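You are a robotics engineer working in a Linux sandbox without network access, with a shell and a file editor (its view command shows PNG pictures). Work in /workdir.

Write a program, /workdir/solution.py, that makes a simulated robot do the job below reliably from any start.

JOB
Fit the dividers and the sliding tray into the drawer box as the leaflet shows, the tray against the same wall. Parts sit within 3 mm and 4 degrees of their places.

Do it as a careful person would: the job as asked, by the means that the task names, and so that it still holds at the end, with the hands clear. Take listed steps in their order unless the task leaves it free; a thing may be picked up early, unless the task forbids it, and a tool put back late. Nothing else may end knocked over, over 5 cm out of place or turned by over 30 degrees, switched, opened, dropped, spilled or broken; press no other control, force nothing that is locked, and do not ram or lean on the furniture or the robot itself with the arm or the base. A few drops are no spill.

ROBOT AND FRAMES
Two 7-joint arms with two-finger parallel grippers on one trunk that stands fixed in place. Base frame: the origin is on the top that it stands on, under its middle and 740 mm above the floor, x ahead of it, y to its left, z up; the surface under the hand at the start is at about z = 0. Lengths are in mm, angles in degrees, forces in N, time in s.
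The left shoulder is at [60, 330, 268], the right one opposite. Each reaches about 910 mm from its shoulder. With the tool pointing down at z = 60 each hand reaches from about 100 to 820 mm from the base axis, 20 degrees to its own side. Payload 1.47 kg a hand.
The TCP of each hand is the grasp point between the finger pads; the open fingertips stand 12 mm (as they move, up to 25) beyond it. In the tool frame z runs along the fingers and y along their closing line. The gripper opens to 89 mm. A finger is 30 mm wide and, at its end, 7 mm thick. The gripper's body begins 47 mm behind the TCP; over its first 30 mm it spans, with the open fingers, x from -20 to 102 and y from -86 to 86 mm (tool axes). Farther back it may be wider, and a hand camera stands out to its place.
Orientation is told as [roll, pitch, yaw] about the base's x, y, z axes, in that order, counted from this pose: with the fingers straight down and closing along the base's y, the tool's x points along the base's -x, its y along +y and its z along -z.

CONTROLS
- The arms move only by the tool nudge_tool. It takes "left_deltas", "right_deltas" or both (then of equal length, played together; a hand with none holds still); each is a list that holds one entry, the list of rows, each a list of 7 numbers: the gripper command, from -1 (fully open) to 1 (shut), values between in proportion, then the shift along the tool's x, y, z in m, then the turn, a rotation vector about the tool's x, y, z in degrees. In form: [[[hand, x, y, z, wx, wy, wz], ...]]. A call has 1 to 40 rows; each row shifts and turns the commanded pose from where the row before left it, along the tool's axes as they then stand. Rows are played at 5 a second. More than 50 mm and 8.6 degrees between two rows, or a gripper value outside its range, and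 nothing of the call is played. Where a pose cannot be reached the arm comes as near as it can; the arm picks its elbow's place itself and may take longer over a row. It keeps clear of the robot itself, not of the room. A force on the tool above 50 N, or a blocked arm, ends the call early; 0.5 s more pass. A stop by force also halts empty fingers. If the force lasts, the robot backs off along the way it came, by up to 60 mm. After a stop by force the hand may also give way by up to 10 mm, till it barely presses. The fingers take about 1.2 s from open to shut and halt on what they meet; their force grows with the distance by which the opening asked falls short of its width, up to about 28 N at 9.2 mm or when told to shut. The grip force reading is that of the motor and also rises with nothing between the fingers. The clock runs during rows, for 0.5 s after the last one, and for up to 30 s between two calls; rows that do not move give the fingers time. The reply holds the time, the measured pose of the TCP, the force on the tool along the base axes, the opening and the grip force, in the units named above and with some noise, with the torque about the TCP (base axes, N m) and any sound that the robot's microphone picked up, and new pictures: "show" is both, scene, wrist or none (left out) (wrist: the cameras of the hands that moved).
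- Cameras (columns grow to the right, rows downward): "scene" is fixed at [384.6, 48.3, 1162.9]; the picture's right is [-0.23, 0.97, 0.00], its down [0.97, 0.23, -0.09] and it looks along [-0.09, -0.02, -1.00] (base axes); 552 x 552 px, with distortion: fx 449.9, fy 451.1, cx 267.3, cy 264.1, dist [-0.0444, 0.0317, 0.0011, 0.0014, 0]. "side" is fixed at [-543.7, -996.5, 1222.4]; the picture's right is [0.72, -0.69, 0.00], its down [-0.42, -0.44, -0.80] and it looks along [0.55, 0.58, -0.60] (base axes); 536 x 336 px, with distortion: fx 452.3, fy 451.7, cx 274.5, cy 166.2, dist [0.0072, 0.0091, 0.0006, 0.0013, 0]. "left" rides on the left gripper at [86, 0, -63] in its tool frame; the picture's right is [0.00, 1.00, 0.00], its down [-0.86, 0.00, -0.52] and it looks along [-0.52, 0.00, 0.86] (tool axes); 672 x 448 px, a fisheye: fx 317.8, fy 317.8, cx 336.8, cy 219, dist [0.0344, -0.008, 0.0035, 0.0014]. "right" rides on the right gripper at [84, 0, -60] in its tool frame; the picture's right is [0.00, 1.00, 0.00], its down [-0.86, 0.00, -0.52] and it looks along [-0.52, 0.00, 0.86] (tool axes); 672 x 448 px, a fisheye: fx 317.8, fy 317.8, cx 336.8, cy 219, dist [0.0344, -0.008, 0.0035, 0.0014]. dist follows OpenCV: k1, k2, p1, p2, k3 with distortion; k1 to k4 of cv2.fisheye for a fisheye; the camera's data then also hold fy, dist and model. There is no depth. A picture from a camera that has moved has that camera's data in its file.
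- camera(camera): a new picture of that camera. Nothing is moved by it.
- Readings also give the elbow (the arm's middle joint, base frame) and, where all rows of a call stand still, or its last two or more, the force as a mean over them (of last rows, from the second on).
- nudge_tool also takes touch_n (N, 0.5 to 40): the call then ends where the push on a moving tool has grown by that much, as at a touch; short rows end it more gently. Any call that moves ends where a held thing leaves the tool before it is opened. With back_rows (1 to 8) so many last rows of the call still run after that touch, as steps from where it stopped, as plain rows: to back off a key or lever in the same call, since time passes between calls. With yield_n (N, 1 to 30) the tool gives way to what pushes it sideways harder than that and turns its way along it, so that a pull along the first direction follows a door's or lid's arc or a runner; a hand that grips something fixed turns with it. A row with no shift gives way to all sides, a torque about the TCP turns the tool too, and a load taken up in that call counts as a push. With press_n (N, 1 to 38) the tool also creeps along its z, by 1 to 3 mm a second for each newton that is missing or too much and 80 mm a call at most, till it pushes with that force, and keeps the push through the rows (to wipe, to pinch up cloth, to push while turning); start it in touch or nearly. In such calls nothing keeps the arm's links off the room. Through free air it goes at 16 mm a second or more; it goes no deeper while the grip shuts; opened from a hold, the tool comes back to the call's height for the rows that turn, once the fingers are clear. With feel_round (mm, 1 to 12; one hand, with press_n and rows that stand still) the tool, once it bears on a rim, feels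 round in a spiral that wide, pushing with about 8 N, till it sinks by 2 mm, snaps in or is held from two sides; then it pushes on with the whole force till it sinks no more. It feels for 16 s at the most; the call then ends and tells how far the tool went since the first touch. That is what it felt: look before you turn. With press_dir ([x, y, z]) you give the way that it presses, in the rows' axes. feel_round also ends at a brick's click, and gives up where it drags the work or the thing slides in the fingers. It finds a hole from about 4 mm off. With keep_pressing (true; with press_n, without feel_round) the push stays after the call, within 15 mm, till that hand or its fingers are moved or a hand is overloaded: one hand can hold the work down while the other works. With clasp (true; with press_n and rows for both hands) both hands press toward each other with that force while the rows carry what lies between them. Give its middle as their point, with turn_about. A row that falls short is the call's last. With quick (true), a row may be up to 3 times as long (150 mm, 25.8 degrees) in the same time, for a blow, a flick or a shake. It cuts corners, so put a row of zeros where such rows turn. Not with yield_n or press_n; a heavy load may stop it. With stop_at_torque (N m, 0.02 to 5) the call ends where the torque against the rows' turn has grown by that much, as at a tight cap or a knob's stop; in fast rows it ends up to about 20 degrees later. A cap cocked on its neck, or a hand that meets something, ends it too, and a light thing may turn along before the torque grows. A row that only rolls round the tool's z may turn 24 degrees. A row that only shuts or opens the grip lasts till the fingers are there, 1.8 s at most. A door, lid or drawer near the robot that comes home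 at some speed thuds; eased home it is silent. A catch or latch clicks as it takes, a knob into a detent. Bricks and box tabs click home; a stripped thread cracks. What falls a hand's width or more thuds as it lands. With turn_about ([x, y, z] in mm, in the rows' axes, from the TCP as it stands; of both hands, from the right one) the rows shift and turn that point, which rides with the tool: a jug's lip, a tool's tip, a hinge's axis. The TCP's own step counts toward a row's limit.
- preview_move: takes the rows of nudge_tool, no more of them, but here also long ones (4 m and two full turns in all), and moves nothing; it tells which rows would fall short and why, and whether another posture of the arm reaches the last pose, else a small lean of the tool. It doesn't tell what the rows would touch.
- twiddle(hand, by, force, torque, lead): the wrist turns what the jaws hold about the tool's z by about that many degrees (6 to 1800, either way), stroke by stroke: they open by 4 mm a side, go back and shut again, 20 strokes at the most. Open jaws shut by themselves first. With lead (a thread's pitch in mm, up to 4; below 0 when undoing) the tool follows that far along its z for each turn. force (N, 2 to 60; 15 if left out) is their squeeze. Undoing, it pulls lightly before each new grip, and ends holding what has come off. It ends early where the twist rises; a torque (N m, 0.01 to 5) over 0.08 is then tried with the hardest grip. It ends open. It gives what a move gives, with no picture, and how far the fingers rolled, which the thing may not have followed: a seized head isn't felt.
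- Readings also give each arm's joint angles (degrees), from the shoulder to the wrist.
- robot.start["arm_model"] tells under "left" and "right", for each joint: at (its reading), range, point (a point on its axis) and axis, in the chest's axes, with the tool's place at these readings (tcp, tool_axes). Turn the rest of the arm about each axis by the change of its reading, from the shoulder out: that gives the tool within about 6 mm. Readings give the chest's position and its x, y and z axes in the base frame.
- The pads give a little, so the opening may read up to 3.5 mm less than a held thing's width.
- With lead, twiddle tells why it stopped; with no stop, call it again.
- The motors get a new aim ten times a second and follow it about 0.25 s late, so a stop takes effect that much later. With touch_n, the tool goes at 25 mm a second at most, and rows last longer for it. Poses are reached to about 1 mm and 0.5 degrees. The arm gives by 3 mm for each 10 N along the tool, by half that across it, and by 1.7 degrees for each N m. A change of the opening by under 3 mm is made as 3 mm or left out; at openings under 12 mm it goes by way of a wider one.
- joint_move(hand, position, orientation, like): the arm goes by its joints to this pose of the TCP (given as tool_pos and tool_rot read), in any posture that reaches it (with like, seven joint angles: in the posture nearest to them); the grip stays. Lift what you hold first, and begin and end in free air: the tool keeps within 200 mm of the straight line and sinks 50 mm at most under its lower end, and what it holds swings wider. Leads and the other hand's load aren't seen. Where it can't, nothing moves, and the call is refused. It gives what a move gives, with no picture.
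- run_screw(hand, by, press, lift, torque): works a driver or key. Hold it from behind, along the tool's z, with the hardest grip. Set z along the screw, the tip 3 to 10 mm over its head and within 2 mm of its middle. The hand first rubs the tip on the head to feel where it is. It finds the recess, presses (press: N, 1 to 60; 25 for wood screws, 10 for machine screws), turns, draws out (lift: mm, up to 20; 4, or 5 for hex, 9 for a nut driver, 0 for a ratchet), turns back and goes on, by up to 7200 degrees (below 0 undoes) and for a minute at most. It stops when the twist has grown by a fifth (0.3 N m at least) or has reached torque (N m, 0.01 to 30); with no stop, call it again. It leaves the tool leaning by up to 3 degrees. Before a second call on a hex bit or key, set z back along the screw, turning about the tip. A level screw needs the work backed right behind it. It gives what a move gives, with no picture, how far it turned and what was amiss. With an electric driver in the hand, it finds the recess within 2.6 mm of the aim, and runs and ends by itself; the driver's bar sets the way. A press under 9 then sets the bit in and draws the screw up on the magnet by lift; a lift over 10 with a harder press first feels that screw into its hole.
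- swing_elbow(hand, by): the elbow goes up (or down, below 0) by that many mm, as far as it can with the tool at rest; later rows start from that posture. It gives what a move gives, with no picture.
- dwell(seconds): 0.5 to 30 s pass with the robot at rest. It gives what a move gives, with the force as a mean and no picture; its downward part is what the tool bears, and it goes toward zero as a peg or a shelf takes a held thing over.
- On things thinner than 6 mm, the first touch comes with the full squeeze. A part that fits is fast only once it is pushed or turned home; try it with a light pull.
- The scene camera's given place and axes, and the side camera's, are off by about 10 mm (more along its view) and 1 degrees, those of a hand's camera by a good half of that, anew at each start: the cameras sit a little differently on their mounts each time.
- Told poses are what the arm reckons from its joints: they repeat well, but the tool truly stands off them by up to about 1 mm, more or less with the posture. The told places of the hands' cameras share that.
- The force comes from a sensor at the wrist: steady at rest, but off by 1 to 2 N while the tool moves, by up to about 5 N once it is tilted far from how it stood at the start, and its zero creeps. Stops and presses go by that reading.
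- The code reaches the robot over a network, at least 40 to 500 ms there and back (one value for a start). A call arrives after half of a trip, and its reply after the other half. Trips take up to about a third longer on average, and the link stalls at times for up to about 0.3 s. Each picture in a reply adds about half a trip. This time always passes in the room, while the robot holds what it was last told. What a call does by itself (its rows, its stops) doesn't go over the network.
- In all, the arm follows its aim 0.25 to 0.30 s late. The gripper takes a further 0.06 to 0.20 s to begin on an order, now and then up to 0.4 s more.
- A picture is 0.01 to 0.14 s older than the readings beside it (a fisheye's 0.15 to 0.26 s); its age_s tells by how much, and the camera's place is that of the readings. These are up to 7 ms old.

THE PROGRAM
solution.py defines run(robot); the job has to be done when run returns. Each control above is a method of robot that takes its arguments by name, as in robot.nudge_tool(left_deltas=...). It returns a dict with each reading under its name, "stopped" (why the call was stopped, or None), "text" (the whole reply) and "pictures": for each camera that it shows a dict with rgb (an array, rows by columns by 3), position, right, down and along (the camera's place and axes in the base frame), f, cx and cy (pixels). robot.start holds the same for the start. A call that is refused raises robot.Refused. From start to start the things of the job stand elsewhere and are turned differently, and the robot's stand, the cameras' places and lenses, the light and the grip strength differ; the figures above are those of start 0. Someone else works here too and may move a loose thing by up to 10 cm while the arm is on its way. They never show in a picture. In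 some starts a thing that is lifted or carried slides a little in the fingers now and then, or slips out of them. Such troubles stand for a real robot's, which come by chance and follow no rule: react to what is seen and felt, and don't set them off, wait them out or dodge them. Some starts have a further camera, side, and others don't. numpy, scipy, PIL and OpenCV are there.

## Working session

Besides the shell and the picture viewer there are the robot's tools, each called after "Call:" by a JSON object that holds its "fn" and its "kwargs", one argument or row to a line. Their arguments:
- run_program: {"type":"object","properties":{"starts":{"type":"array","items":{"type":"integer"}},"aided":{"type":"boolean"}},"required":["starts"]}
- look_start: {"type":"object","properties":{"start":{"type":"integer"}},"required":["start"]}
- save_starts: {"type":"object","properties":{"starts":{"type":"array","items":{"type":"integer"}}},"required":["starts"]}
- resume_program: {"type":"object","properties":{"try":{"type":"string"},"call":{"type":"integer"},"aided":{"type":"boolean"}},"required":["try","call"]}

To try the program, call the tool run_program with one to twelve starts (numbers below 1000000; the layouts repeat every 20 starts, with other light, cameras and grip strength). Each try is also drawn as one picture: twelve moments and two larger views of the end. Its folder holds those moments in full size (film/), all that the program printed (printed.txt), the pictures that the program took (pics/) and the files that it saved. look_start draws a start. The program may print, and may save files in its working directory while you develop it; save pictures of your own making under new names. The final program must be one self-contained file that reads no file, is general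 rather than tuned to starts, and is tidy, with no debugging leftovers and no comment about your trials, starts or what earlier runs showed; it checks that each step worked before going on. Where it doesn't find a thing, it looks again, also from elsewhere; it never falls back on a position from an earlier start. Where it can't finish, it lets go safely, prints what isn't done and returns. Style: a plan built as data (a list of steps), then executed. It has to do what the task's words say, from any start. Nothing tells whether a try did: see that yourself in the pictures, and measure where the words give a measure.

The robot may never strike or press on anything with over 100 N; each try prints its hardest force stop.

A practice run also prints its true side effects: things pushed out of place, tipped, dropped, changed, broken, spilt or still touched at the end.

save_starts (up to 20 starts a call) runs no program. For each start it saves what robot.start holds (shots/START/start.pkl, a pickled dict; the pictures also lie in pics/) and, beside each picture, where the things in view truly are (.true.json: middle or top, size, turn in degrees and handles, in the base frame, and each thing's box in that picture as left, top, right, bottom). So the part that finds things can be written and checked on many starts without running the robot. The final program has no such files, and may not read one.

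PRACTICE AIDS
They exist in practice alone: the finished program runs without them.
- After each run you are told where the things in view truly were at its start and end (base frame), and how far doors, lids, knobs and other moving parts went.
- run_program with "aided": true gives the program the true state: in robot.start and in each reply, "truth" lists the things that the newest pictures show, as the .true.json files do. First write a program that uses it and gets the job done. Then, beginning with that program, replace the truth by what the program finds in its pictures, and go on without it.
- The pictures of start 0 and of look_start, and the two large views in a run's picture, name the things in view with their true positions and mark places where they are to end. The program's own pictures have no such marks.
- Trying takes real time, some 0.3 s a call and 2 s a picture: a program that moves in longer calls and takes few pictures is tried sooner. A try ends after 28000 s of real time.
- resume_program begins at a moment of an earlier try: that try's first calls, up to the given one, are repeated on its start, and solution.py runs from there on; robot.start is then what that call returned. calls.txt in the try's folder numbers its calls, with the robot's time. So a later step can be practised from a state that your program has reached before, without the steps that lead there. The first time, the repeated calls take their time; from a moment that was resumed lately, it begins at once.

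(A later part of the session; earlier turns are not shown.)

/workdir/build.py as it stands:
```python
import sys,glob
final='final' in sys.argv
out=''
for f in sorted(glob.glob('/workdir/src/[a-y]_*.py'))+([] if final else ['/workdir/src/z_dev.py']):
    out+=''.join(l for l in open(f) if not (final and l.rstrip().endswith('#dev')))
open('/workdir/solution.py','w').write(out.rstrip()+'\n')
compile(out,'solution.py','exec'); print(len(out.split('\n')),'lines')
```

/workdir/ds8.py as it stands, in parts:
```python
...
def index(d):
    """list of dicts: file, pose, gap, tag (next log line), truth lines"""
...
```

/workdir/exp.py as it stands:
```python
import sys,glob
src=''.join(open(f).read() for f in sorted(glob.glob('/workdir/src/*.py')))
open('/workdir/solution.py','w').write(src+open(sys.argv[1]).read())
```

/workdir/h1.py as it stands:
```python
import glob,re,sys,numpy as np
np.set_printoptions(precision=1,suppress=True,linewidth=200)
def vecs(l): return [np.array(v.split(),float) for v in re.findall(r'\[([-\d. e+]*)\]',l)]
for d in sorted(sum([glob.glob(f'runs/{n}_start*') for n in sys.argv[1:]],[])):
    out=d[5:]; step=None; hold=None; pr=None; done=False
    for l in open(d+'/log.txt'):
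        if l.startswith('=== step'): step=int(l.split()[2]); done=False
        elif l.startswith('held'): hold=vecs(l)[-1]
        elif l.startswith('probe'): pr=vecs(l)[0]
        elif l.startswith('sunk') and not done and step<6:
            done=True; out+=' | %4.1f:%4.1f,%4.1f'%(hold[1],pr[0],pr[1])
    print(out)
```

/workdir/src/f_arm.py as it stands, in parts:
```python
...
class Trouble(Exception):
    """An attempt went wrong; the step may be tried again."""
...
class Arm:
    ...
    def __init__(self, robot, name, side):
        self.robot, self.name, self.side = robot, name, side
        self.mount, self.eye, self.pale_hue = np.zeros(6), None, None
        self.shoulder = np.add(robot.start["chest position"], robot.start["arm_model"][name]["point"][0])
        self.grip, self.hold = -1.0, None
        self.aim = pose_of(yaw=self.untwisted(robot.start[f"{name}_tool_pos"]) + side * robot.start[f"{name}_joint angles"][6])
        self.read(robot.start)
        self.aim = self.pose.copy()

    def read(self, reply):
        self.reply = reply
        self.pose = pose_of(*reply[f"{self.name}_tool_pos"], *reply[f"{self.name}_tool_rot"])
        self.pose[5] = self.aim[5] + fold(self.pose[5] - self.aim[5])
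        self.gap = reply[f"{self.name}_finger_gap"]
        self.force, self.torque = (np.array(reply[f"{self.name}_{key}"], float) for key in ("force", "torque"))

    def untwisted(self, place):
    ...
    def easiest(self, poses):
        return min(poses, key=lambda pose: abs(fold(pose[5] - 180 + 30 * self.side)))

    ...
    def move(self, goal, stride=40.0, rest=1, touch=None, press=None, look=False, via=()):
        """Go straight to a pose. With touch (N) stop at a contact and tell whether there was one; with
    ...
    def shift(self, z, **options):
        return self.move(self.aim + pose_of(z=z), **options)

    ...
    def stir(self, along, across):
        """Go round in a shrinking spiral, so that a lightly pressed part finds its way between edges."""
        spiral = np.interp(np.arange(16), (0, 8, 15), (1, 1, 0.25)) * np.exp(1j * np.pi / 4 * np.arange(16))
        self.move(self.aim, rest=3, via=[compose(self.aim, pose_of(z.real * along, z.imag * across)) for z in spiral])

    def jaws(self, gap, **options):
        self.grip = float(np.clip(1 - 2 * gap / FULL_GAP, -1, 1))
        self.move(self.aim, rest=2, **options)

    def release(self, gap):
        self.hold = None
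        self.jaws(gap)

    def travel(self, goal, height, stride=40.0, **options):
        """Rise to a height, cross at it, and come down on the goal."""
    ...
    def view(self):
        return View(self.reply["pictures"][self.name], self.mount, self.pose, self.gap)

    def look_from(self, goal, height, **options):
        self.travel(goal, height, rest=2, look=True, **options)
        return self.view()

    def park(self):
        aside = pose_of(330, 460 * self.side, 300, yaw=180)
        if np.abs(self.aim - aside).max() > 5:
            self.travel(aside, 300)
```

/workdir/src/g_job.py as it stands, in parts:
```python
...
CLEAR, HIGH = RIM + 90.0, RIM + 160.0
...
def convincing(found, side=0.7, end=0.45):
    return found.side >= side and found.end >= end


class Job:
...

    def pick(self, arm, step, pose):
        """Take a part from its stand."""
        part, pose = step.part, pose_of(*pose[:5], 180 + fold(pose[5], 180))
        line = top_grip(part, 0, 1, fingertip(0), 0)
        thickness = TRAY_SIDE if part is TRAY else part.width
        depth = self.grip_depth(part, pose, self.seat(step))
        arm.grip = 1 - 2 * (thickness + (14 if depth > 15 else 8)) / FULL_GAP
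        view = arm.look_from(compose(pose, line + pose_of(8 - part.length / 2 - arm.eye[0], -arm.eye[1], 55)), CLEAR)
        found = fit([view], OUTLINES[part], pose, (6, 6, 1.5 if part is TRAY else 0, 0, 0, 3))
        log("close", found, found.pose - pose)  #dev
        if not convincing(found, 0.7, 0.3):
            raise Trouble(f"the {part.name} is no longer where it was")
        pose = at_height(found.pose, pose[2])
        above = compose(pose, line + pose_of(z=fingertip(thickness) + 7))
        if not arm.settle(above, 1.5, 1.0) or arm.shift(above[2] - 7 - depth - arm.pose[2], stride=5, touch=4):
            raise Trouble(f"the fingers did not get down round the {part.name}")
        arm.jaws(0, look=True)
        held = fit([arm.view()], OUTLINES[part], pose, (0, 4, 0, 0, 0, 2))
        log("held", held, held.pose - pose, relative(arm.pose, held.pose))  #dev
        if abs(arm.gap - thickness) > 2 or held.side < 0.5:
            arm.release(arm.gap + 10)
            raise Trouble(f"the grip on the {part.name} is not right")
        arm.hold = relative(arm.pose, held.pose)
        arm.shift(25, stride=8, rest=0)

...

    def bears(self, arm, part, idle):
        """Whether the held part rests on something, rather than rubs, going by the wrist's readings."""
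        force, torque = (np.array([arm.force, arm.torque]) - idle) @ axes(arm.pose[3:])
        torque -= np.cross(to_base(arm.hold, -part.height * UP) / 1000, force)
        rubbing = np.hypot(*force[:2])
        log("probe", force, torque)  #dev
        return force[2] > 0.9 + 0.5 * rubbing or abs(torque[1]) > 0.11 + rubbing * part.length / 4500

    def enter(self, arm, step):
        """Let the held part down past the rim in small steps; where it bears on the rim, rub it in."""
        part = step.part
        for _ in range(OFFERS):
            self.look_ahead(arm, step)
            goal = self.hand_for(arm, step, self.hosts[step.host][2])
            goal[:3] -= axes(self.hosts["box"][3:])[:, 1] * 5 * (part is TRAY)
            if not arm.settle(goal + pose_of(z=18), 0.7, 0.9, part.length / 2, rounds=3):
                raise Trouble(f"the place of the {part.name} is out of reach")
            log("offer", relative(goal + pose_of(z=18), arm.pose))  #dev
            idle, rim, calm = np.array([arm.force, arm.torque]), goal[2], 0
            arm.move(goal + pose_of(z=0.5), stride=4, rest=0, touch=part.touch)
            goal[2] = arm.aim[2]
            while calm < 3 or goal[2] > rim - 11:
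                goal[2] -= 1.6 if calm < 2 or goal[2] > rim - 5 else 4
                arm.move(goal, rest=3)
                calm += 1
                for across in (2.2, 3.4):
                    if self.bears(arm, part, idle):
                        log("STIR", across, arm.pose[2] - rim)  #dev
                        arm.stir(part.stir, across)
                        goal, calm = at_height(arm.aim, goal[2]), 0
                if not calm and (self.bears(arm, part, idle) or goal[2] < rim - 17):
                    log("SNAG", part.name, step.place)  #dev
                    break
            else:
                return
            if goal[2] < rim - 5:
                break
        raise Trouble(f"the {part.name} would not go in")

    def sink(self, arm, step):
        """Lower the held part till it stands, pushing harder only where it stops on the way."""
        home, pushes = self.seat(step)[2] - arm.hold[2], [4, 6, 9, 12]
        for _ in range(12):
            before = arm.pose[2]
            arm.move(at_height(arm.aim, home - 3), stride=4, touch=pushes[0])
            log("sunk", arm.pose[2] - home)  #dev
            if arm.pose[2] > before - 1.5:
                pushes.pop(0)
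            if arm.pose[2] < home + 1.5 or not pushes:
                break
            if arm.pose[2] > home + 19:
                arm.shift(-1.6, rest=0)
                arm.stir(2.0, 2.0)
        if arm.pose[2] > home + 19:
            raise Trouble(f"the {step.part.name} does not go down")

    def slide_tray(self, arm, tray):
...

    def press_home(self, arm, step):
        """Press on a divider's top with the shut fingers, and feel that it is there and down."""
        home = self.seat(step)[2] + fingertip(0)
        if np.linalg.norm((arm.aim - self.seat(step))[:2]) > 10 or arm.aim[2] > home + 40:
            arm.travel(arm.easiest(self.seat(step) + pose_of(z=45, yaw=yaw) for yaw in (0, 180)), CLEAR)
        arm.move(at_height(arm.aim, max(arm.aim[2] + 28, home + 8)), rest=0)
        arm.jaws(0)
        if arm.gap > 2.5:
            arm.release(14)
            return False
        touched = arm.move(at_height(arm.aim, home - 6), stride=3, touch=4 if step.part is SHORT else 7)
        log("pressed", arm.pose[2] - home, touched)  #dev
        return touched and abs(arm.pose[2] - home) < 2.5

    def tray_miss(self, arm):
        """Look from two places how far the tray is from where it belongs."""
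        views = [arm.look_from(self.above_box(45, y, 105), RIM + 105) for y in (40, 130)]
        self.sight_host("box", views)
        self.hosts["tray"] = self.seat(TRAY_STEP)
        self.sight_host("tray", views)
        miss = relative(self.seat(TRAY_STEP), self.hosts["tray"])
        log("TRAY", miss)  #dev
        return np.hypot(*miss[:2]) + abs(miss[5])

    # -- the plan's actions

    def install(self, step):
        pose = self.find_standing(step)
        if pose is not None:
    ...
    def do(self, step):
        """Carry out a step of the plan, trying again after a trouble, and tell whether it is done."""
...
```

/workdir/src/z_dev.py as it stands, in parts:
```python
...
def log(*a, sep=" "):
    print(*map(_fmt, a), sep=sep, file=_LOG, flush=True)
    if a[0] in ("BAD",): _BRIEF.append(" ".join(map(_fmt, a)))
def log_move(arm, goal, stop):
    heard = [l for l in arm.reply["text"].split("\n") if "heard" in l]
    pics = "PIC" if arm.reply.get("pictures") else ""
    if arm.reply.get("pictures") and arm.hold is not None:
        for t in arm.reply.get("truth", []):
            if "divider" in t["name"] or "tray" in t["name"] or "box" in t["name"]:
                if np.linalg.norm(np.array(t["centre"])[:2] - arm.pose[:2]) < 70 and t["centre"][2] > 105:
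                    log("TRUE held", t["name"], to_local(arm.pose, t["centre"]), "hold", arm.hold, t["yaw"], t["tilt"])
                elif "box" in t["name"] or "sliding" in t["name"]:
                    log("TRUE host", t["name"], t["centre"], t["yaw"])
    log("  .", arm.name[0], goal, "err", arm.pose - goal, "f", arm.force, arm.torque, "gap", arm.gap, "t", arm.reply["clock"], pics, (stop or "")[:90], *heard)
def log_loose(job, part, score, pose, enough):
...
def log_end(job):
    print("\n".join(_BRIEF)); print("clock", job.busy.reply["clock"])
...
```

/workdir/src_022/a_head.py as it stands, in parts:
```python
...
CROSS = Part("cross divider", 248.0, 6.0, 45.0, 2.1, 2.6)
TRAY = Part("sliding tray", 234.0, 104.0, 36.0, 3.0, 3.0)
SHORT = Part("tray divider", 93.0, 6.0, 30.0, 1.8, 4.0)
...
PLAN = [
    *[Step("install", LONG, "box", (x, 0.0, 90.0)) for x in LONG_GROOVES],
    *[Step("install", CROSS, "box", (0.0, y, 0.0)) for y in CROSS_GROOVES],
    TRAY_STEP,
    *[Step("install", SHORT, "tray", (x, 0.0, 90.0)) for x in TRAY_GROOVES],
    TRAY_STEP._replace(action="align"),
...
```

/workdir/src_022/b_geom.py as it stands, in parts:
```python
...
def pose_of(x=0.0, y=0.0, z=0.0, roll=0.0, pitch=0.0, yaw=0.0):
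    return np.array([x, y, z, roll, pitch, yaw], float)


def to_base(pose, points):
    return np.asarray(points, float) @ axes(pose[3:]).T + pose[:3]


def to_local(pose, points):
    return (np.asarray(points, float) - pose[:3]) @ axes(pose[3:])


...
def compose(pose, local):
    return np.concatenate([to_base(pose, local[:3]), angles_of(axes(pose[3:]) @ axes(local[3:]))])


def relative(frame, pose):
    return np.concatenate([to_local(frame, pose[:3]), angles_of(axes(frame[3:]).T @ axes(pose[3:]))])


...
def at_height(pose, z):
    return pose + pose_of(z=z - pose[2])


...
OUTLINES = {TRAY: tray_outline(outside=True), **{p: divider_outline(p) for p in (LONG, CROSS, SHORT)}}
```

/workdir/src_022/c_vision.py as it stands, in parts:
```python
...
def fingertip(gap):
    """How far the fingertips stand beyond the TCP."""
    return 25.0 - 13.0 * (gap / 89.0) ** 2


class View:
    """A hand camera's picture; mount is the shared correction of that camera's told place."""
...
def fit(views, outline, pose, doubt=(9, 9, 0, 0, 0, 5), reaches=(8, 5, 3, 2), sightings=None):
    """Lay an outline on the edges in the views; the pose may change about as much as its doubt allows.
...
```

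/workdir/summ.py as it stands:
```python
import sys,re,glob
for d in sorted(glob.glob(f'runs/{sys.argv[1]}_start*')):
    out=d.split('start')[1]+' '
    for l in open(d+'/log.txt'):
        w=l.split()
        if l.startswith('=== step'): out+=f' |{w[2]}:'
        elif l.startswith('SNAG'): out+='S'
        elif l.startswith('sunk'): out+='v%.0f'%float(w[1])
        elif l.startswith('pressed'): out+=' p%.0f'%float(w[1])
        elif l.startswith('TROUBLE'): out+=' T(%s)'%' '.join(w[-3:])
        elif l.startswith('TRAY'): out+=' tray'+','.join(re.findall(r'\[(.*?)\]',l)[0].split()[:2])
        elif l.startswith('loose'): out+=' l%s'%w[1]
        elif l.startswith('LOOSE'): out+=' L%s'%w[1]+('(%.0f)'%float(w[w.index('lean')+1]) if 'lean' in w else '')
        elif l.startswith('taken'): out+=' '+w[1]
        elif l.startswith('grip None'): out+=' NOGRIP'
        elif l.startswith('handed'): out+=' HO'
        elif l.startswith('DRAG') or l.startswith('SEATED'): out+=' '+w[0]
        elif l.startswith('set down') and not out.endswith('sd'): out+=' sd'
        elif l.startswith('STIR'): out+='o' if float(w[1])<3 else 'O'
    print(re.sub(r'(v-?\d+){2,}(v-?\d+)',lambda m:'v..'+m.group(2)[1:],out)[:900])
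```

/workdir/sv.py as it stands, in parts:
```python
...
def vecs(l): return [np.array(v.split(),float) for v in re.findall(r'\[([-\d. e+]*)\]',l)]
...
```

```bash
cd /workdir && cat > h6.py <<'E'
from sv import *
for d in sorted(glob.glob('runs/0[12][2-4]_start*')):
    step=None; st=0; o=[]
    for l in open(d+'/log.txt'):
        w=l.split()
        if l.startswith('=== step'): step=int(w[2])
        if step!=6: continue
        if l.startswith('  .'): v=vecs(l); cur=(v[2],v[3]); hist=(hist+[cur])[-3:] if 'hist' in dir() else [cur]
        if l.startswith('close') and st==0: idle=cur; st=1
        if l.startswith('host box') and st==1: st=2; print(d[5:],'dF',cur[0]-idle[0],'dT',cur[1]-idle[1],' lifts',[round(h[1][1]-idle[1][1],2) for h in hist])
E
python3 h6.py
```

```text
012_start112 dF [-0.4 -0.3 -2. ] dT [-0.03 -0.05  0.01]  lifts [np.float64(-0.05), np.float64(-0.07), np.float64(-0.05)]
012_start115 dF [-0.3  0.3 -1.9] dT [-0.12 -0.04  0.  ]  lifts [np.float64(-0.01), np.float64(0.03), np.float64(-0.04)]
012_start117 dF [ 0.5 -0.4 -1.4] dT [-0.02  0.07 -0.01]  lifts [np.float64(0.09), np.float64(0.04), np.float64(0.07)]
012_start119 dF [ 0.1 -0.1 -1.9] dT [-0.06  0.02  0.  ]  lifts [np.float64(-0.02), np.float64(0.02), np.float64(0.02)]
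012_start120 dF [-0.4  0.1 -1. ] dT [-0.09 -0.06  0.  ]  lifts [np.float64(0.02), np.float64(-0.02), np.float64(-0.06)]
012_start121 dF [ 0.   0.1 -1.5] dT [-0.09  0.   -0.01]  lifts [np.float64(0.06), np.float64(0.04), np.float64(0.0)]
012_start122 dF [ 0.  -0.4 -2.1] dT [-0.03  0.01 -0.01]  lifts [np.float64(-0.03), np.float64(-0.03), np.float64(0.01)]
012_start123 dF [ 0.2 -0.2 -2.1] dT [-0.04  0.02  0.01]  lifts [np.float64(0.02), np.float64(0.01), np.float64(0.02)]
013_start112 dF [-0.2 -0.1 -1.7] dT [-0.06 -0.03  0.01]  lifts [np.float64(-0.02), np.float64(0.05), np.float64(-0.03)]
013_start113 dF [ 0.2 -0.2 -1.8] dT [-0.05  0.04  0.  ]  lifts [np.float64(0.0), np.float64(0.05), np.float64(0.04)]
013_start115 dF [-0.4 -0.5 -1.9] dT [-0.01 -0.08  0.  ]  lifts [np.float64(-0.03), np.float64(-0.04), np.float64(-0.08)]
013_start117 dF [-0.1 -0.1 -1.8] dT [-0.06  0.    0.01]  lifts [np.float64(0.02), np.float64(0.0), np.float64(0.0)]
013_start119 dF [ 0.2  0.  -2. ] dT [-0.1   0.02  0.  ]  lifts [np.float64(-0.01), np.float64(0.02), np.float64(0.02)]
013_start120 dF [ 0.1  0.3 -2.1] dT [-0.13  0.   -0.01]  lifts [np.float64(0.05), np.float64(0.09), np.float64(0.0)]
013_start123 dF [ 0.1  0.  -1.6] dT [-0.07  0.03  0.01]  lifts [np.float64(0.04), np.float64(0.04), np.float64(0.03)]
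013_start124 dF [-0.2 -0.6 -2.6] dT [ 0.   -0.03 -0.01]  lifts [np.float64(0.04), np.float64(-0.02), np.float64(-0.03)]
013_start125 dF [ 0.5 -0.2 -2. ] dT [-0.04  0.08  0.02]  lifts [np.float64(0.03), np.float64(0.01), np.float64(0.08)]
013_start126 dF [ 0.1  0.2 -2.2] dT [-0.11  0.02  0.  ]  lifts [np.float64(0.04), np.float64(0.02), np.float64(0.02)]
013_start127 dF [ 0.3 -0.4 -1.9] dT [-0.02  0.03  0.01]  lifts [np.float64(0.0), np.float64(-0.08), np.float64(0.03)]
013_start128 dF [ 0.3  0.  -1.7] dT [-0.1   0.04 -0.01]  lifts [np.float64(0.05), np.float64(0.06), np.float64(0.04)]
022_start164 dF [-0.6  0.2 -1.6] dT [-0.11 -0.08  0.  ]  lifts [np.float64(-0.07), np.float64(-0.06), np.float64(-0.08)]
022_start165 dF [ 0.3  1.1 -2.1] dT [-0.23  0.05  0.01]  lifts [np.float64(0.04), np.float64(0.03), np.float64(0.05)]
022_start166 dF [ 0.2  0.1 -1.7] dT [-0.11  0.02 -0.01]  lifts [np.float64(0.03), np.float64(0.01), np.float64(0.02)]
022_start167 dF [-0.4 -0.2 -1.6] dT [-0.05 -0.06 -0.01]  lifts [np.float64(0.01), np.float64(0.0), np.float64(-0.06)]
022_start168 dF [ 0.7  0.4 -1.6] dT [-0.14  0.1   0.  ]  lifts [np.float64(0.04), np.float64(0.14), np.float64(0.1)]
022_start169 dF [ 0.2  0.4 -1.9] dT [-0.16  0.02  0.  ]  lifts [np.float64(0.04), np.float64(0.04), np.float64(0.02)]
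022_start171 dF [ 0.  -0.2 -1.8] dT [-0.06  0.02  0.  ]  lifts [np.float64(0.0), np.float64(0.01), np.float64(0.02)]
022_start172 dF [ 0.1 -0.1 -1.6] dT [-0.04  0.01  0.  ]  lifts [np.float64(0.03), np.float64(0.02), np.float64(0.01)]
022_start173 dF [ 0.   0.1 -2.1] dT [-0.09  0.01  0.  ]  lifts [np.float64(0.02), np.float64(0.08), np.float64(0.01)]
024_start200 dF [-0.4  0.1 -1.7] dT [-0.11 -0.07 -0.01]  lifts [np.float64(-0.03), np.float64(0.0), np.float64(-0.07)]
024_start201 dF [ 0.1 -0.2 -1.6] dT [-0.05  0.01 -0.01]  lifts [np.float64(0.01), np.float64(0.03), np.float64(0.01)]
024_start202 dF [ 0.   0.1 -1.4] dT [-0.09  0.01  0.  ]  lifts [np.float64(-0.04), np.float64(0.01), np.float64(0.01)]
024_start203 dF [-0.2  0.2 -1.1] dT [-0.12 -0.03 -0.01]  lifts [np.float64(0.01), np.float64(-0.04), np.float64(-0.03)]
024_start204 dF [-0.1 -0.1 -1.8] dT [-0.07 -0.01  0.  ]  lifts [np.float64(0.03), np.float64(0.02), np.float64(-0.01)]
024_start205 dF [ 0.  -0.5 -1.6] dT [-0.02  0.02  0.  ]  lifts [np.float64(0.08), np.float64(0.07), np.float64(0.02)]
024_start206 dF [ 0.   0.1 -2.2] dT [-0.09 -0.01  0.  ]  lifts [np.float64(-0.02), np.float64(0.09), np.float64(-0.01)]
024_start207 dF [ 0.2  0.1 -1.7] dT [-0.1   0.02  0.  ]  lifts [np.float64(0.07), np.float64(0.02), np.float64(0.02)]
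024_start209 dF [-0.2 -0.2 -1.4] dT [-0.06 -0.03  0.  ]  lifts [np.float64(-0.06), np.float64(-0.05), np.float64(-0.03)]
024_start210 dF [-0.1  0.4 -2.2] dT [-0.13 -0.01  0.01]  lifts [np.float64(0.1), np.float64(-0.03), np.float64(-0.01)]
024_start211 dF [ 0.  -0.3 -1.7] dT [-0.04  0.1   0.01]  lifts [np.float64(0.07), np.float64(0.08), np.float64(0.1)]
```

```bash
cd /workdir && cp -r src src_024 && python3 - <<'E'
import re
def sub(f,a,b):
    s=open(f).read(); assert s.count(a)==1,(f,a,s.count(a)); open(f,'w').write(s.replace(a,b))
f='src/f_arm.py'
sub(f,'''        self.aim = self.pose.copy()

''','''        self.aim, self.idle = self.pose.copy(), self.wrench
        self.lens = to_local(self.pose, robot.start["pictures"][name]["position"])

''')
sub(f,'''        self.force, self.torque = (np.array(reply[f"{self.name}_{key}"], float) for key in ("force", "torque"))
''','''        self.wrench = np.array([reply[f"{self.name}_force"], reply[f"{self.name}_torque"]], float)
''')
sub(f,'''    def jaws(self, gap, **options):''','''    def eased(self, pose):
        """A pose moved sideways by as much as the arm is bent by a sideways push on the hand."""
        force, torque = self.wrench - self.idle
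        return pose + pose_of(*0.3 * force[:2], yaw=1.7 * torque[2]) * (np.hypot(*force[:2]) > 1.4)

    def jaws(self, gap, **options):''')
sub(f,'''        return View(self.reply["pictures"][self.name], self.mount, self.pose, self.gap)
''','''        picture = dict(self.reply["pictures"][self.name], position=to_base(self.pose, self.lens))
        return View(picture, self.mount, self.pose, self.gap)
''')
sub('src/z_dev.py','"f", arm.force, arm.torque,','"f", *arm.wrench,')
f='src/g_job.py'
sub(f,'''    def pick(self, arm, step, pose):
        """Take a part from its stand."""''','''    def sight_part(self, arm, part, pose):
        """Bring a standing part's pose up to date from a picture of its far end."""
        found = fit([arm.view()], OUTLINES[part], pose, (6, 6, 1.5 if part is TRAY else 0, 0, 0, 3))
        log("close", found, found.pose - pose)  #dev
        if not convincing(found, 0.6, 0.3):
            raise Trouble(f"the {part.name} is no longer where it was")
        return at_height(found.pose, pose[2])

    def pick(self, arm, step, pose):
        """Take a part from its stand."""''')
sub(f,'''        view = arm.look_from(compose(pose, line + pose_of(8 - part.length / 2 - arm.eye[0], -arm.eye[1], 55)), CLEAR)
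        found = fit([view], OUTLINES[part], pose, (6, 6, 1.5 if part is TRAY else 0, 0, 0, 3))
        log("close", found, found.pose - pose)  #dev
        if not convincing(found, 0.7, 0.3):
            raise Trouble(f"the {part.name} is no longer where it was")
        pose = at_height(found.pose, pose[2])
''','''        over_end = pose_of(-part.length / 2 - arm.eye[0])
        arm.look_from(compose(pose, line + over_end + pose_of(8, -arm.eye[1], 55)), CLEAR)
        pose = self.sight_part(arm, part, pose)
''')
sub(f,'''        arm.jaws(0, look=True)
''','''        if part is TRAY:  # it stands loose, and a shift along its length would not show in the grip
            middle = arm.aim
            arm.move(compose(middle, over_end - pose_of(3)), stride=5, rest=2, touch=4, look=True)
            pose = self.sight_part(arm, part, pose)
            arm.move(middle, stride=8)
        arm.jaws(0, look=True)
''')
sub(f,'''    def bears(self, arm, part, idle):''','''    def bears(self, arm, part):''')
sub(f,'''(np.array([arm.force, arm.torque]) - idle) @''','''(arm.wrench - arm.idle) @''')
sub(f,'''            idle, rim, calm = np.array([arm.force, arm.torque]), goal[2], 0
''','''            arm.idle, rim, calm = arm.wrench, goal[2], 0
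''')
sub(f,'''                    if self.bears(arm, part, idle):''','''                    if self.bears(arm, part):''')
sub(f,'''(self.bears(arm, part, idle) or goal[2] < rim - 17):
                    log("SNAG", part.name, step.place)  #dev
                    break
''','''(self.bears(arm, part) or goal[2] < rim - 17):
                    log("SNAG", part.name, step.place)  #dev
                    break
                goal = arm.eased(goal)
''')
sub(f,'''            before = arm.pose[2]
            arm.move(at_height(arm.aim, home - 3), stride=4, touch=pushes[0])''','''            before = arm.pose[2]
            arm.move(arm.eased(arm.aim), rest=0)
            arm.move(at_height(arm.aim, home - 3), stride=4, touch=pushes[0])''')
sub(f,'''            if arm.pose[2] > home + 19:
                arm.shift(-1.6, rest=0)
                arm.stir(2.0, 2.0)
        if arm.pose[2] > home + 19:
            raise Trouble(f"the {step.part.name} does not go down")
''','''            if step.part is CROSS and abs(arm.pose[2] - home - CROSS.height / 2) < 4:  # its slots have yet to mesh
                arm.shift(-1.6, rest=0)
                arm.stir(2.0, 2.0)
        if step.part is TRAY and arm.pose[2] > home + 8:
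            raise Trouble("the sliding tray does not go down")
''')
s=open(f).read()
a=s.index('    def press_home'); b=s.index('    def tray_miss')
s=s[:a]+'''    def press_home(self, arm, step):
        """Press on a divider's top with the shut fingers, and feel that it is there and down. Of one that
        is wedged at a slant, press the higher end."""
        def feel(along, push):
            arm.move(at_height(compose(home, pose_of(along * step.part.length)), arm.aim[2]), rest=0)
            arm.move(at_height(arm.aim, home[2] - 6), stride=3, touch=push)
            height = arm.pose[2] - home[2]
            log("pressed", height, along)  #dev
            arm.shift(20, rest=0)
            return height

        seat = self.seat(step)
        if arm.aim[2] > CLEAR - 20:
            arm.travel(arm.easiest(seat + pose_of(z=20, yaw=yaw) for yaw in (0, 180)) + pose_of(z=25), CLEAR)
        home = pose_of(*arm.aim[:2], seat[2] + fingertip(0), yaw=arm.aim[5])
        arm.move(at_height(home, max(arm.aim[2] + 28, home[2] + 8)), rest=0)
        arm.jaws(0)
        if arm.gap > 2.5:
            arm.release(14)
            return False
        for _ in range(3):
            height = feel(0, 4 if step.part is SHORT else 7)
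            if height < 2.5:
                return height > -2.5
            feel(max((-0.28, 0.28), key=lambda along: feel(along, 3)), 12)
        return False

'''.replace('seat + pose_of(z=20, yaw=yaw) for yaw in (0, 180)) + pose_of(z=25)','seat + pose_of(z=45, yaw=yaw) for yaw in (0, 180))')+s[b:]
open(f,'w').write(s)
E
grep -n "\.force\|\.torque" src/*.py ex/e22.py ex/e23.py; cat ex/e22.py; python3 build.py
```

```text
def run(robot):
    robot = Butterfingers(robot); rng = robot.rng
    job = Job(robot); mode = rng.integers(*MODES)
    near, far = (4, 14), (14, 34)
    script = [[(0, near), (1, far)],
              [(0, far), (1, near)],
              [(0, None), (1, None), (2, near), (3, far), (4, None), (5, near)],
              [(i, None) for i in range(6)] + [(6, (8, 26)), (7, (8, 30)), (8, (20, 45)), (9, (6, 20)), (10, None)]][mode]
    print("mode", mode)
    pick = job.pick
    for i, fuse in script:
        step = PLAN[i]; log("=== step", i, step); todo = [fuse]
        def armed(*a):
            pick(*a); f = todo.pop() if todo else None; robot.fuse = int(rng.integers(*f)) - 4 if f else None
        job.pick = armed
        for _ in range(3):
            if job.busy.hold is None and job.attempt(getattr(job, step.action), step):
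                job.done.append(step); job.stray = None
                break
            job.attempt(job.free_hand, job.busy, step.part)
        else:
            print("FAILED", i); break
        robot.fuse = None
    job.busy.park(); log_end(job)
MODES = (3, 4)
1398 lines
```

```bash
cd /workdir && cat > ex/e25.py <<'E'
def run(robot):
    job = Job(robot); enter = job.enter; tilts = [5.0, -6.0, 6.0, -5.0]
    def tilted(arm, step):
        enter(arm, step)
        if tilts:
            foot = compose(compose(arm.aim, arm.hold), pose_of(z=-step.part.height + 5))
            goal = compose(compose(foot, pose_of(z=-8, pitch=tilts.pop(0))), relative(foot, arm.aim))
            arm.move(goal, stride=2)
    job.enter = tilted
    for step in PLAN[:4]:
        if not job.do(step): print("FAILED"); break
    job.busy.park(); log_end(job)
E
python3 exp.py ex/e25.py
```

```text
(no output)
```

Call:
{"fn": "run_program", "kwargs": {
  "starts": [174,175,176],
  "aided": true
}}

```text
start 174: the program ran to its end; ended at 303 s after 181 calls; force stops 0; side effects: none; picture: runs/025_start174/film.png
truly, at the start (base frame, mm): long divider middle [371.0, 293.0, 35.0], turned 0.0 degrees; long divider middle [371.0, 401.0, 35.0], turned 0.0 degrees; cross divider middle [371.0, 221.0, 35.0], turned 0.0 degrees; cross divider middle [371.0, 257.0, 35.0], turned 0.0 degrees; cross divider middle [371.0, 329.0, 35.0], turned 0.0 degrees; cross divider middle [371.0, 365.0, 35.0], turned 0.0 degrees; sliding tray middle [371.0, -221.0, 30.0], turned -90.0 degrees; tray divider middle [301.0, -314.0, 27.0], turned 0.0 degrees; tray divider middle [441.0, -314.0, 27.0], turned 0.0 degrees; tray divider middle [371.0, -354.0, 27.0], turned 0.0 degrees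; drawer box middle [371.0, 24.0, 62.0], turned -90.0 degrees; drawer kit board middle [371.0, 24.0, 13.0], turned -90.0 degrees; drawer leaflet middle [644.0, -305.0, 133.0], turned -89.0 degrees; carton leaflet middle [676.0, 195.0, 133.0], turned 90.0 degrees
truly, at the end (base frame, mm): long divider middle [341.0, 24.0, 43.0], turned -90.0 degrees; long divider middle [421.0, 24.0, 43.0], turned -90.0 degrees; cross divider middle [371.0, 221.0, 35.0], turned 0.0 degrees; cross divider middle [381.0, -60.0, 43.0], turned 0.0 degrees; cross divider middle [382.0, -4.0, 43.0], turned 0.0 degrees; cross divider middle [371.0, 365.0, 35.0], turned 0.0 degrees; sliding tray middle [371.0, -221.0, 30.0], turned -90.0 degrees; tray divider middle [301.0, -314.0, 27.0], turned 0.0 degrees; tray divider middle [441.0, -314.0, 27.0], turned 0.0 degrees; tray divider middle [371.0, -354.0, 27.0], turned 0.0 degrees; drawer leaflet middle [644.0, -305.0, 133.0], turned -89.0 degrees
Trouble: the part slipped out of the fingers

clock 302.7

start 175: the program ran to its end; ended at 346 s after 169 calls; force stops 0; side effects: none; picture: runs/025_start175/film.png
truly, at the start (base frame, mm): long divider middle [371.0, 393.0, 35.0], turned 0.0 degrees; long divider middle [371.0, 501.0, 35.0], turned 0.0 degrees; cross divider middle [371.0, 321.0, 35.0], turned 0.0 degrees; cross divider middle [371.0, 357.0, 35.0], turned 0.0 degrees; cross divider middle [371.0, 429.0, 35.0], turned 0.0 degrees; cross divider middle [371.0, 465.0, 35.0], turned 0.0 degrees; sliding tray middle [371.0, -121.0, 30.0], turned -90.0 degrees; tray divider middle [301.0, -214.0, 27.0], turned 0.0 degrees; tray divider middle [441.0, -214.0, 27.0], turned 0.0 degrees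; tray divider middle [371.0, -254.0, 27.0], turned 0.0 degrees; drawer box middle [371.0, 124.0, 62.0], turned -90.0 degrees; drawer kit board middle [371.0, 124.0, 13.0], turned -90.0 degrees; drawer leaflet middle [652.0, -172.0, 133.0], turned -93.0 degrees; carton leaflet middle [676.0, 295.0, 133.0], turned 90.0 degrees
truly, at the end (base frame, mm): long divider middle [341.0, 124.0, 43.0], turned -90.0 degrees; long divider middle [421.0, 124.0, 43.0], turned -90.0 degrees; cross divider middle [371.0, 321.0, 35.0], turned 0.0 degrees; cross divider middle [381.0, 40.0, 43.0], turned 0.0 degrees; cross divider middle [381.0, 96.0, 43.0], turned 0.0 degrees; cross divider middle [371.0, 465.0, 35.0], turned 0.0 degrees; sliding tray middle [371.0, -121.0, 30.0], turned -90.0 degrees; tray divider middle [301.0, -214.0, 27.0], turned 0.0 degrees; tray divider middle [441.0, -214.0, 27.0], turned 0.0 degrees; tray divider middle [371.0, -254.0, 27.0], turned 0.0 degrees; drawer box middle [371.0, 124.0, 62.0], turned -90.0 degrees; drawer kit board middle [371.0, 124.0, 13.0], turned -90.0 degrees; carton leaflet middle [676.0, 295.0, 133.0], turned 90.0 degrees

clock 345.8

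start 176: the program ran to its end; ended at 318 s after 182 calls; force stops 0; side effects: none; picture: runs/025_start176/film.png
truly, at the start (base frame, mm): long divider middle [371.0, 293.0, 35.0], turned 0.0 degrees; long divider middle [371.0, 401.0, 35.0], turned 0.0 degrees; cross divider middle [371.0, 221.0, 35.0], turned 0.0 degrees; cross divider middle [371.0, 257.0, 35.0], turned 0.0 degrees; cross divider middle [371.0, 329.0, 35.0], turned 0.0 degrees; cross divider middle [371.0, 365.0, 35.0], turned 0.0 degrees; sliding tray middle [371.0, -221.0, 30.0], turned -90.0 degrees; tray divider middle [301.0, -314.0, 27.0], turned 0.0 degrees; tray divider middle [441.0, -314.0, 27.0], turned 0.0 degrees; tray divider middle [371.0, -354.0, 27.0], turned 0.0 degrees; drawer box middle [371.0, 24.0, 62.0], turned -90.0 degrees; drawer kit board middle [371.0, 24.0, 13.0], turned -90.0 degrees
truly, at the end (base frame, mm): long divider middle [341.0, 24.0, 43.0], turned -90.0 degrees; long divider middle [421.0, 24.0, 43.0], turned -90.0 degrees; cross divider middle [371.0, 221.0, 35.0], turned 0.0 degrees; cross divider middle [381.0, -60.0, 43.0], turned 0.0 degrees; cross divider middle [382.0, -4.0, 43.0], turned 0.0 degrees; cross divider middle [371.0, 365.0, 35.0], turned 0.0 degrees; sliding tray middle [371.0, -221.0, 30.0], turned -90.0 degrees; tray divider middle [301.0, -314.0, 27.0], turned 0.0 degrees; tray divider middle [441.0, -314.0, 27.0], turned 0.0 degrees; tray divider middle [371.0, -354.0, 27.0], turned 0.0 degrees; drawer leaflet middle [643.0, -311.0, 133.0], turned -88.0 degrees

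clock 317.5
```

```bash
cd /workdir && python3 summ.py 025; python3 h1.py 025; awk '/=== step 0/,/=== step 1/' runs/025_start175/log.txt | sed -n '/^offer/,$p' | cut -c1-190 | uniq | head -90
```

```text
174  |0:v..3 p-0 |1:v14v-0 p-0 |2: T(of the fingers)v..56 p57 p64 p50 p-0 p-0 |3:v..-0 p-0
175  |0:v..-0 p-1 |1:v..-1 p-1 |2:v..54 p54 p60 p47 p14 p-1 |3:v..1 p-1
176  |0:v..-1 p-1 |1:v..-0 p-1 |2:v..56 p56 p63 p49 p-1 p-1 |3:oOooooov..1 p-0
025_start174 |  0.0:-0.1, 0.1 | -0.1: 0.1,-0.2 | -0.1:-0.1, 0.2 | -0.1: 0.1, 0.1
025_start175 | -0.3: 0.1,-1.0 | -0.2: 0.1,-0.4 | -0.3:-0.1, 0.3 | -0.2: 0.0, 0.1
025_start176 |  0.1:-0.1, 0.1 | -0.2: 0.4,-0.2 | -0.1: 0.4,-0.0 |  0.2:-0.8, 0.0
offer [-0.11  0.33 -0.    0.2  -0.1  -0.21]
  . l [340.33 124.62 152.4    0.2    0.2   90.21] err [ 0.27 -0.22 -0.3   0.2  -0.1  -0.21] f [-0.4  0.2 -1. ] [-0.02 -0.07  0.01] gap 5.90 t 66.30  
  . l [340.33 124.62 150.65   0.2    0.2   90.21] err [ 0.07 -0.02  0.45  0.2  -0.1   0.29] f [-0.6  0.1 -0.7] [ 0.   -0.15 -0.04] gap 5.90 t 68.00  
probe [-0.2 -0.2  0.3] [-0.03 -0.05 -0.03]
  . l [340.33 124.62 149.05   0.2    0.2   90.21] err [-0.03 -0.12  0.05 -0.1   0.2  -0.11] f [-0.3  0.4 -0.8] [-0.07 -0.14 -0.05] gap 5.90 t 69.70  
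probe [ 0.1 -0.5  0.2] [-0.01  0.03 -0.04]
  . l [340.33 124.62 147.45   0.2    0.2   90.21] err [ 0.27 -0.32 -0.45 -0.1   0.2  -0.11] f [-0.7  0.4 -0.7] [-0.07 -0.15 -0.04] gap 5.90 t 71.50  
probe [ 0.1 -0.1  0.3] [-0.03  0.03 -0.03]
  . l [340.33 124.62 145.85   0.2    0.2   90.21] err [ 0.27  0.28  0.55 -0.1  -0.1   0.09] f [ 0.2  0.6 -1.3] [-0.13 -0.22 -0.17] gap 5.90 t 73.30  
probe [ 0.3 -1.  -0.3] [-0.06  0.1  -0.16]
  . l [340.33 124.62 141.85   0.2    0.2   90.21] err [-0.23 -0.12  0.45 -0.2  -0.4   0.09] f [1.6 0.  0.1] [ 0.03 -0.26 -0.21] gap 5.90 t 75.10  
probe [-0.31 -2.4   1.1 ] [-0.04 -0.08 -0.2 ]
  . l [341.05 124.53 137.85   0.2    0.2   89.87] err [-0.65 -0.03 -0.45 -0.    0.3   0.33] f [ 0.2  0.4 -0.9] [-0.08 -0.15 -0.07] gap 5.90 t 76.80  
probe [ 0.1 -1.   0.1] [ 0.01  0.04 -0.06]
  . l [340.72 128.23 129.47   0.19   5.35  90.04] err [-0.52 -0.53  0.53 -0.19  0.05 -0.04] f [-1.1 -2.1  0. ] [-0.05 -0.17  0.02] gap 5.90 t 79.00  
  . l [340.37 127.25 129.73   0.1    5.37  90.07] err [-0.17  0.45  0.07  0.    0.03 -0.07] f [-1.  -0.1 -0.7] [-0.06 -0.18  0.  ] gap 5.90 t 80.10  
  . l [340.28 127.47  64.9    0.1    5.39  90.03] err [ 0.22 -0.47 56.5   0.   -0.09 -0.03] f [-0.5 -0.8 -2.8] [-0.03 -0.11 -0.01] gap 5.90 t 81.80  stopped in row 4 (left hand): the force o
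sunk 53.50
  . l [340.5 127.  121.4   0.1   5.3  90. ] err [-0.1  0.1  0.5 -0.1  0.1  0. ] f [-0.2 -2.4 -3.2] [-0.06 -0.11 -0.01] gap 5.90 t 82.90  
  . l [340.45 127.05  64.9    0.05   5.35  90.  ] err [ 0.05 -0.05 56.1   0.05 -0.05  0.  ] f [-0.3 -0.4 -2.6] [-0.01 -0.13 -0.02] gap 5.90 t 84.30  stopped in row 2 (left hand): the force o
sunk 53.10
  . l [340.5 127.  121.    0.1   5.3  90. ] err [-0.1  0.1  0.5 -0.1  0.1  0. ] f [ 0.2 -2.4 -3. ] [-0.05 -0.13  0.01] gap 5.90 t 85.40  
  . l [340.45 127.05  64.9    0.05   5.35  90.  ] err [ 0.25  0.25 10.3  -0.05 -0.35  0.  ] f [-0.9  0.4 -0.8] [-0.06 -0.13  0.  ] gap 5.90 t 89.40  stopped in row 15 (left hand): the force 
sunk 7.30
  . l [340.7 127.3  75.2   0.    5.   90. ] err [0.  0.2 1.2 0.2 0.5 0. ] f [-0.7 -2.1 -0.1] [-0.03 -0.14  0.01] gap 5.90 t 90.70  
  . l [340.7  127.4   64.9    0.1    5.25  90.  ] err [ 0.    0.6   2.7   0.2  -0.15  0.1 ] f [-1.8 -0.4  0.1] [-0.24 -0.19 -0.01] gap 5.90 t 92.50  stopped in row 4 (left hand): the force o
sunk -0.30
  . l [340.7 128.   67.6   0.3   5.1  90.1] err [ 0.   0.  -0.1 -0.1  0.   0. ] f [-1.3  0.3  0. ] [-0.04 -0.2   0.03] gap 14.00 t 94.30  
  . l [340.7 128.   98.    0.    0.   90.1] err [ 0.1 -0.1 -0.5 -0.1  0.   0. ] f [-1.2  0.2 -0.4] [-0.04 -0.17 -0.02] gap 14.00 t 95.40  
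  . l [340.75 127.95  97.75  -0.05   0.    90.1 ] err [ 0.05 -0.15 -0.15 -0.05  0.    0.  ] f [-0.7  0.5 -0.5] [-0.08 -0.1  -0.01] gap 0.00 t 97.40  
  . l [340.7  128.    97.67   0.     0.    90.1 ] err [ 0.1  -0.2  -0.08 -0.1   0.    0.  ] f [-0.7  0.4 -0.5] [-0.06 -0.11 -0.01] gap 0.00 t 98.60  
  . l [340.75 127.9   84.    -0.05   0.    90.1 ] err [ 0.45  0.2   5.1  -0.05  0.    0.  ] f [-0.8  0.5  0.3] [-0.08 -0.1   0.  ] gap 0.00 t 100.60  stopped in row 6 (left hand): the force 
pressed -0.90 0
  . l [341.2 128.1 109.1  -0.1   0.   90.1] err [ 0.1  0.1  0.1 -0.1  0.   0. ] f [-0.8  0.6 -0.7] [-0.09 -0.13 -0.01] gap 0.00 t 101.70  
=== step 1 Step(action='install', part=Part(name='long divider', length=288.0, width=6.0, height=45.0, stir=2.1, touch=2.4), host='box', place=(40.0, 0.0, 90.0))
```

```bash
cd /workdir && python3 build.py
```

```text
1398 lines
```

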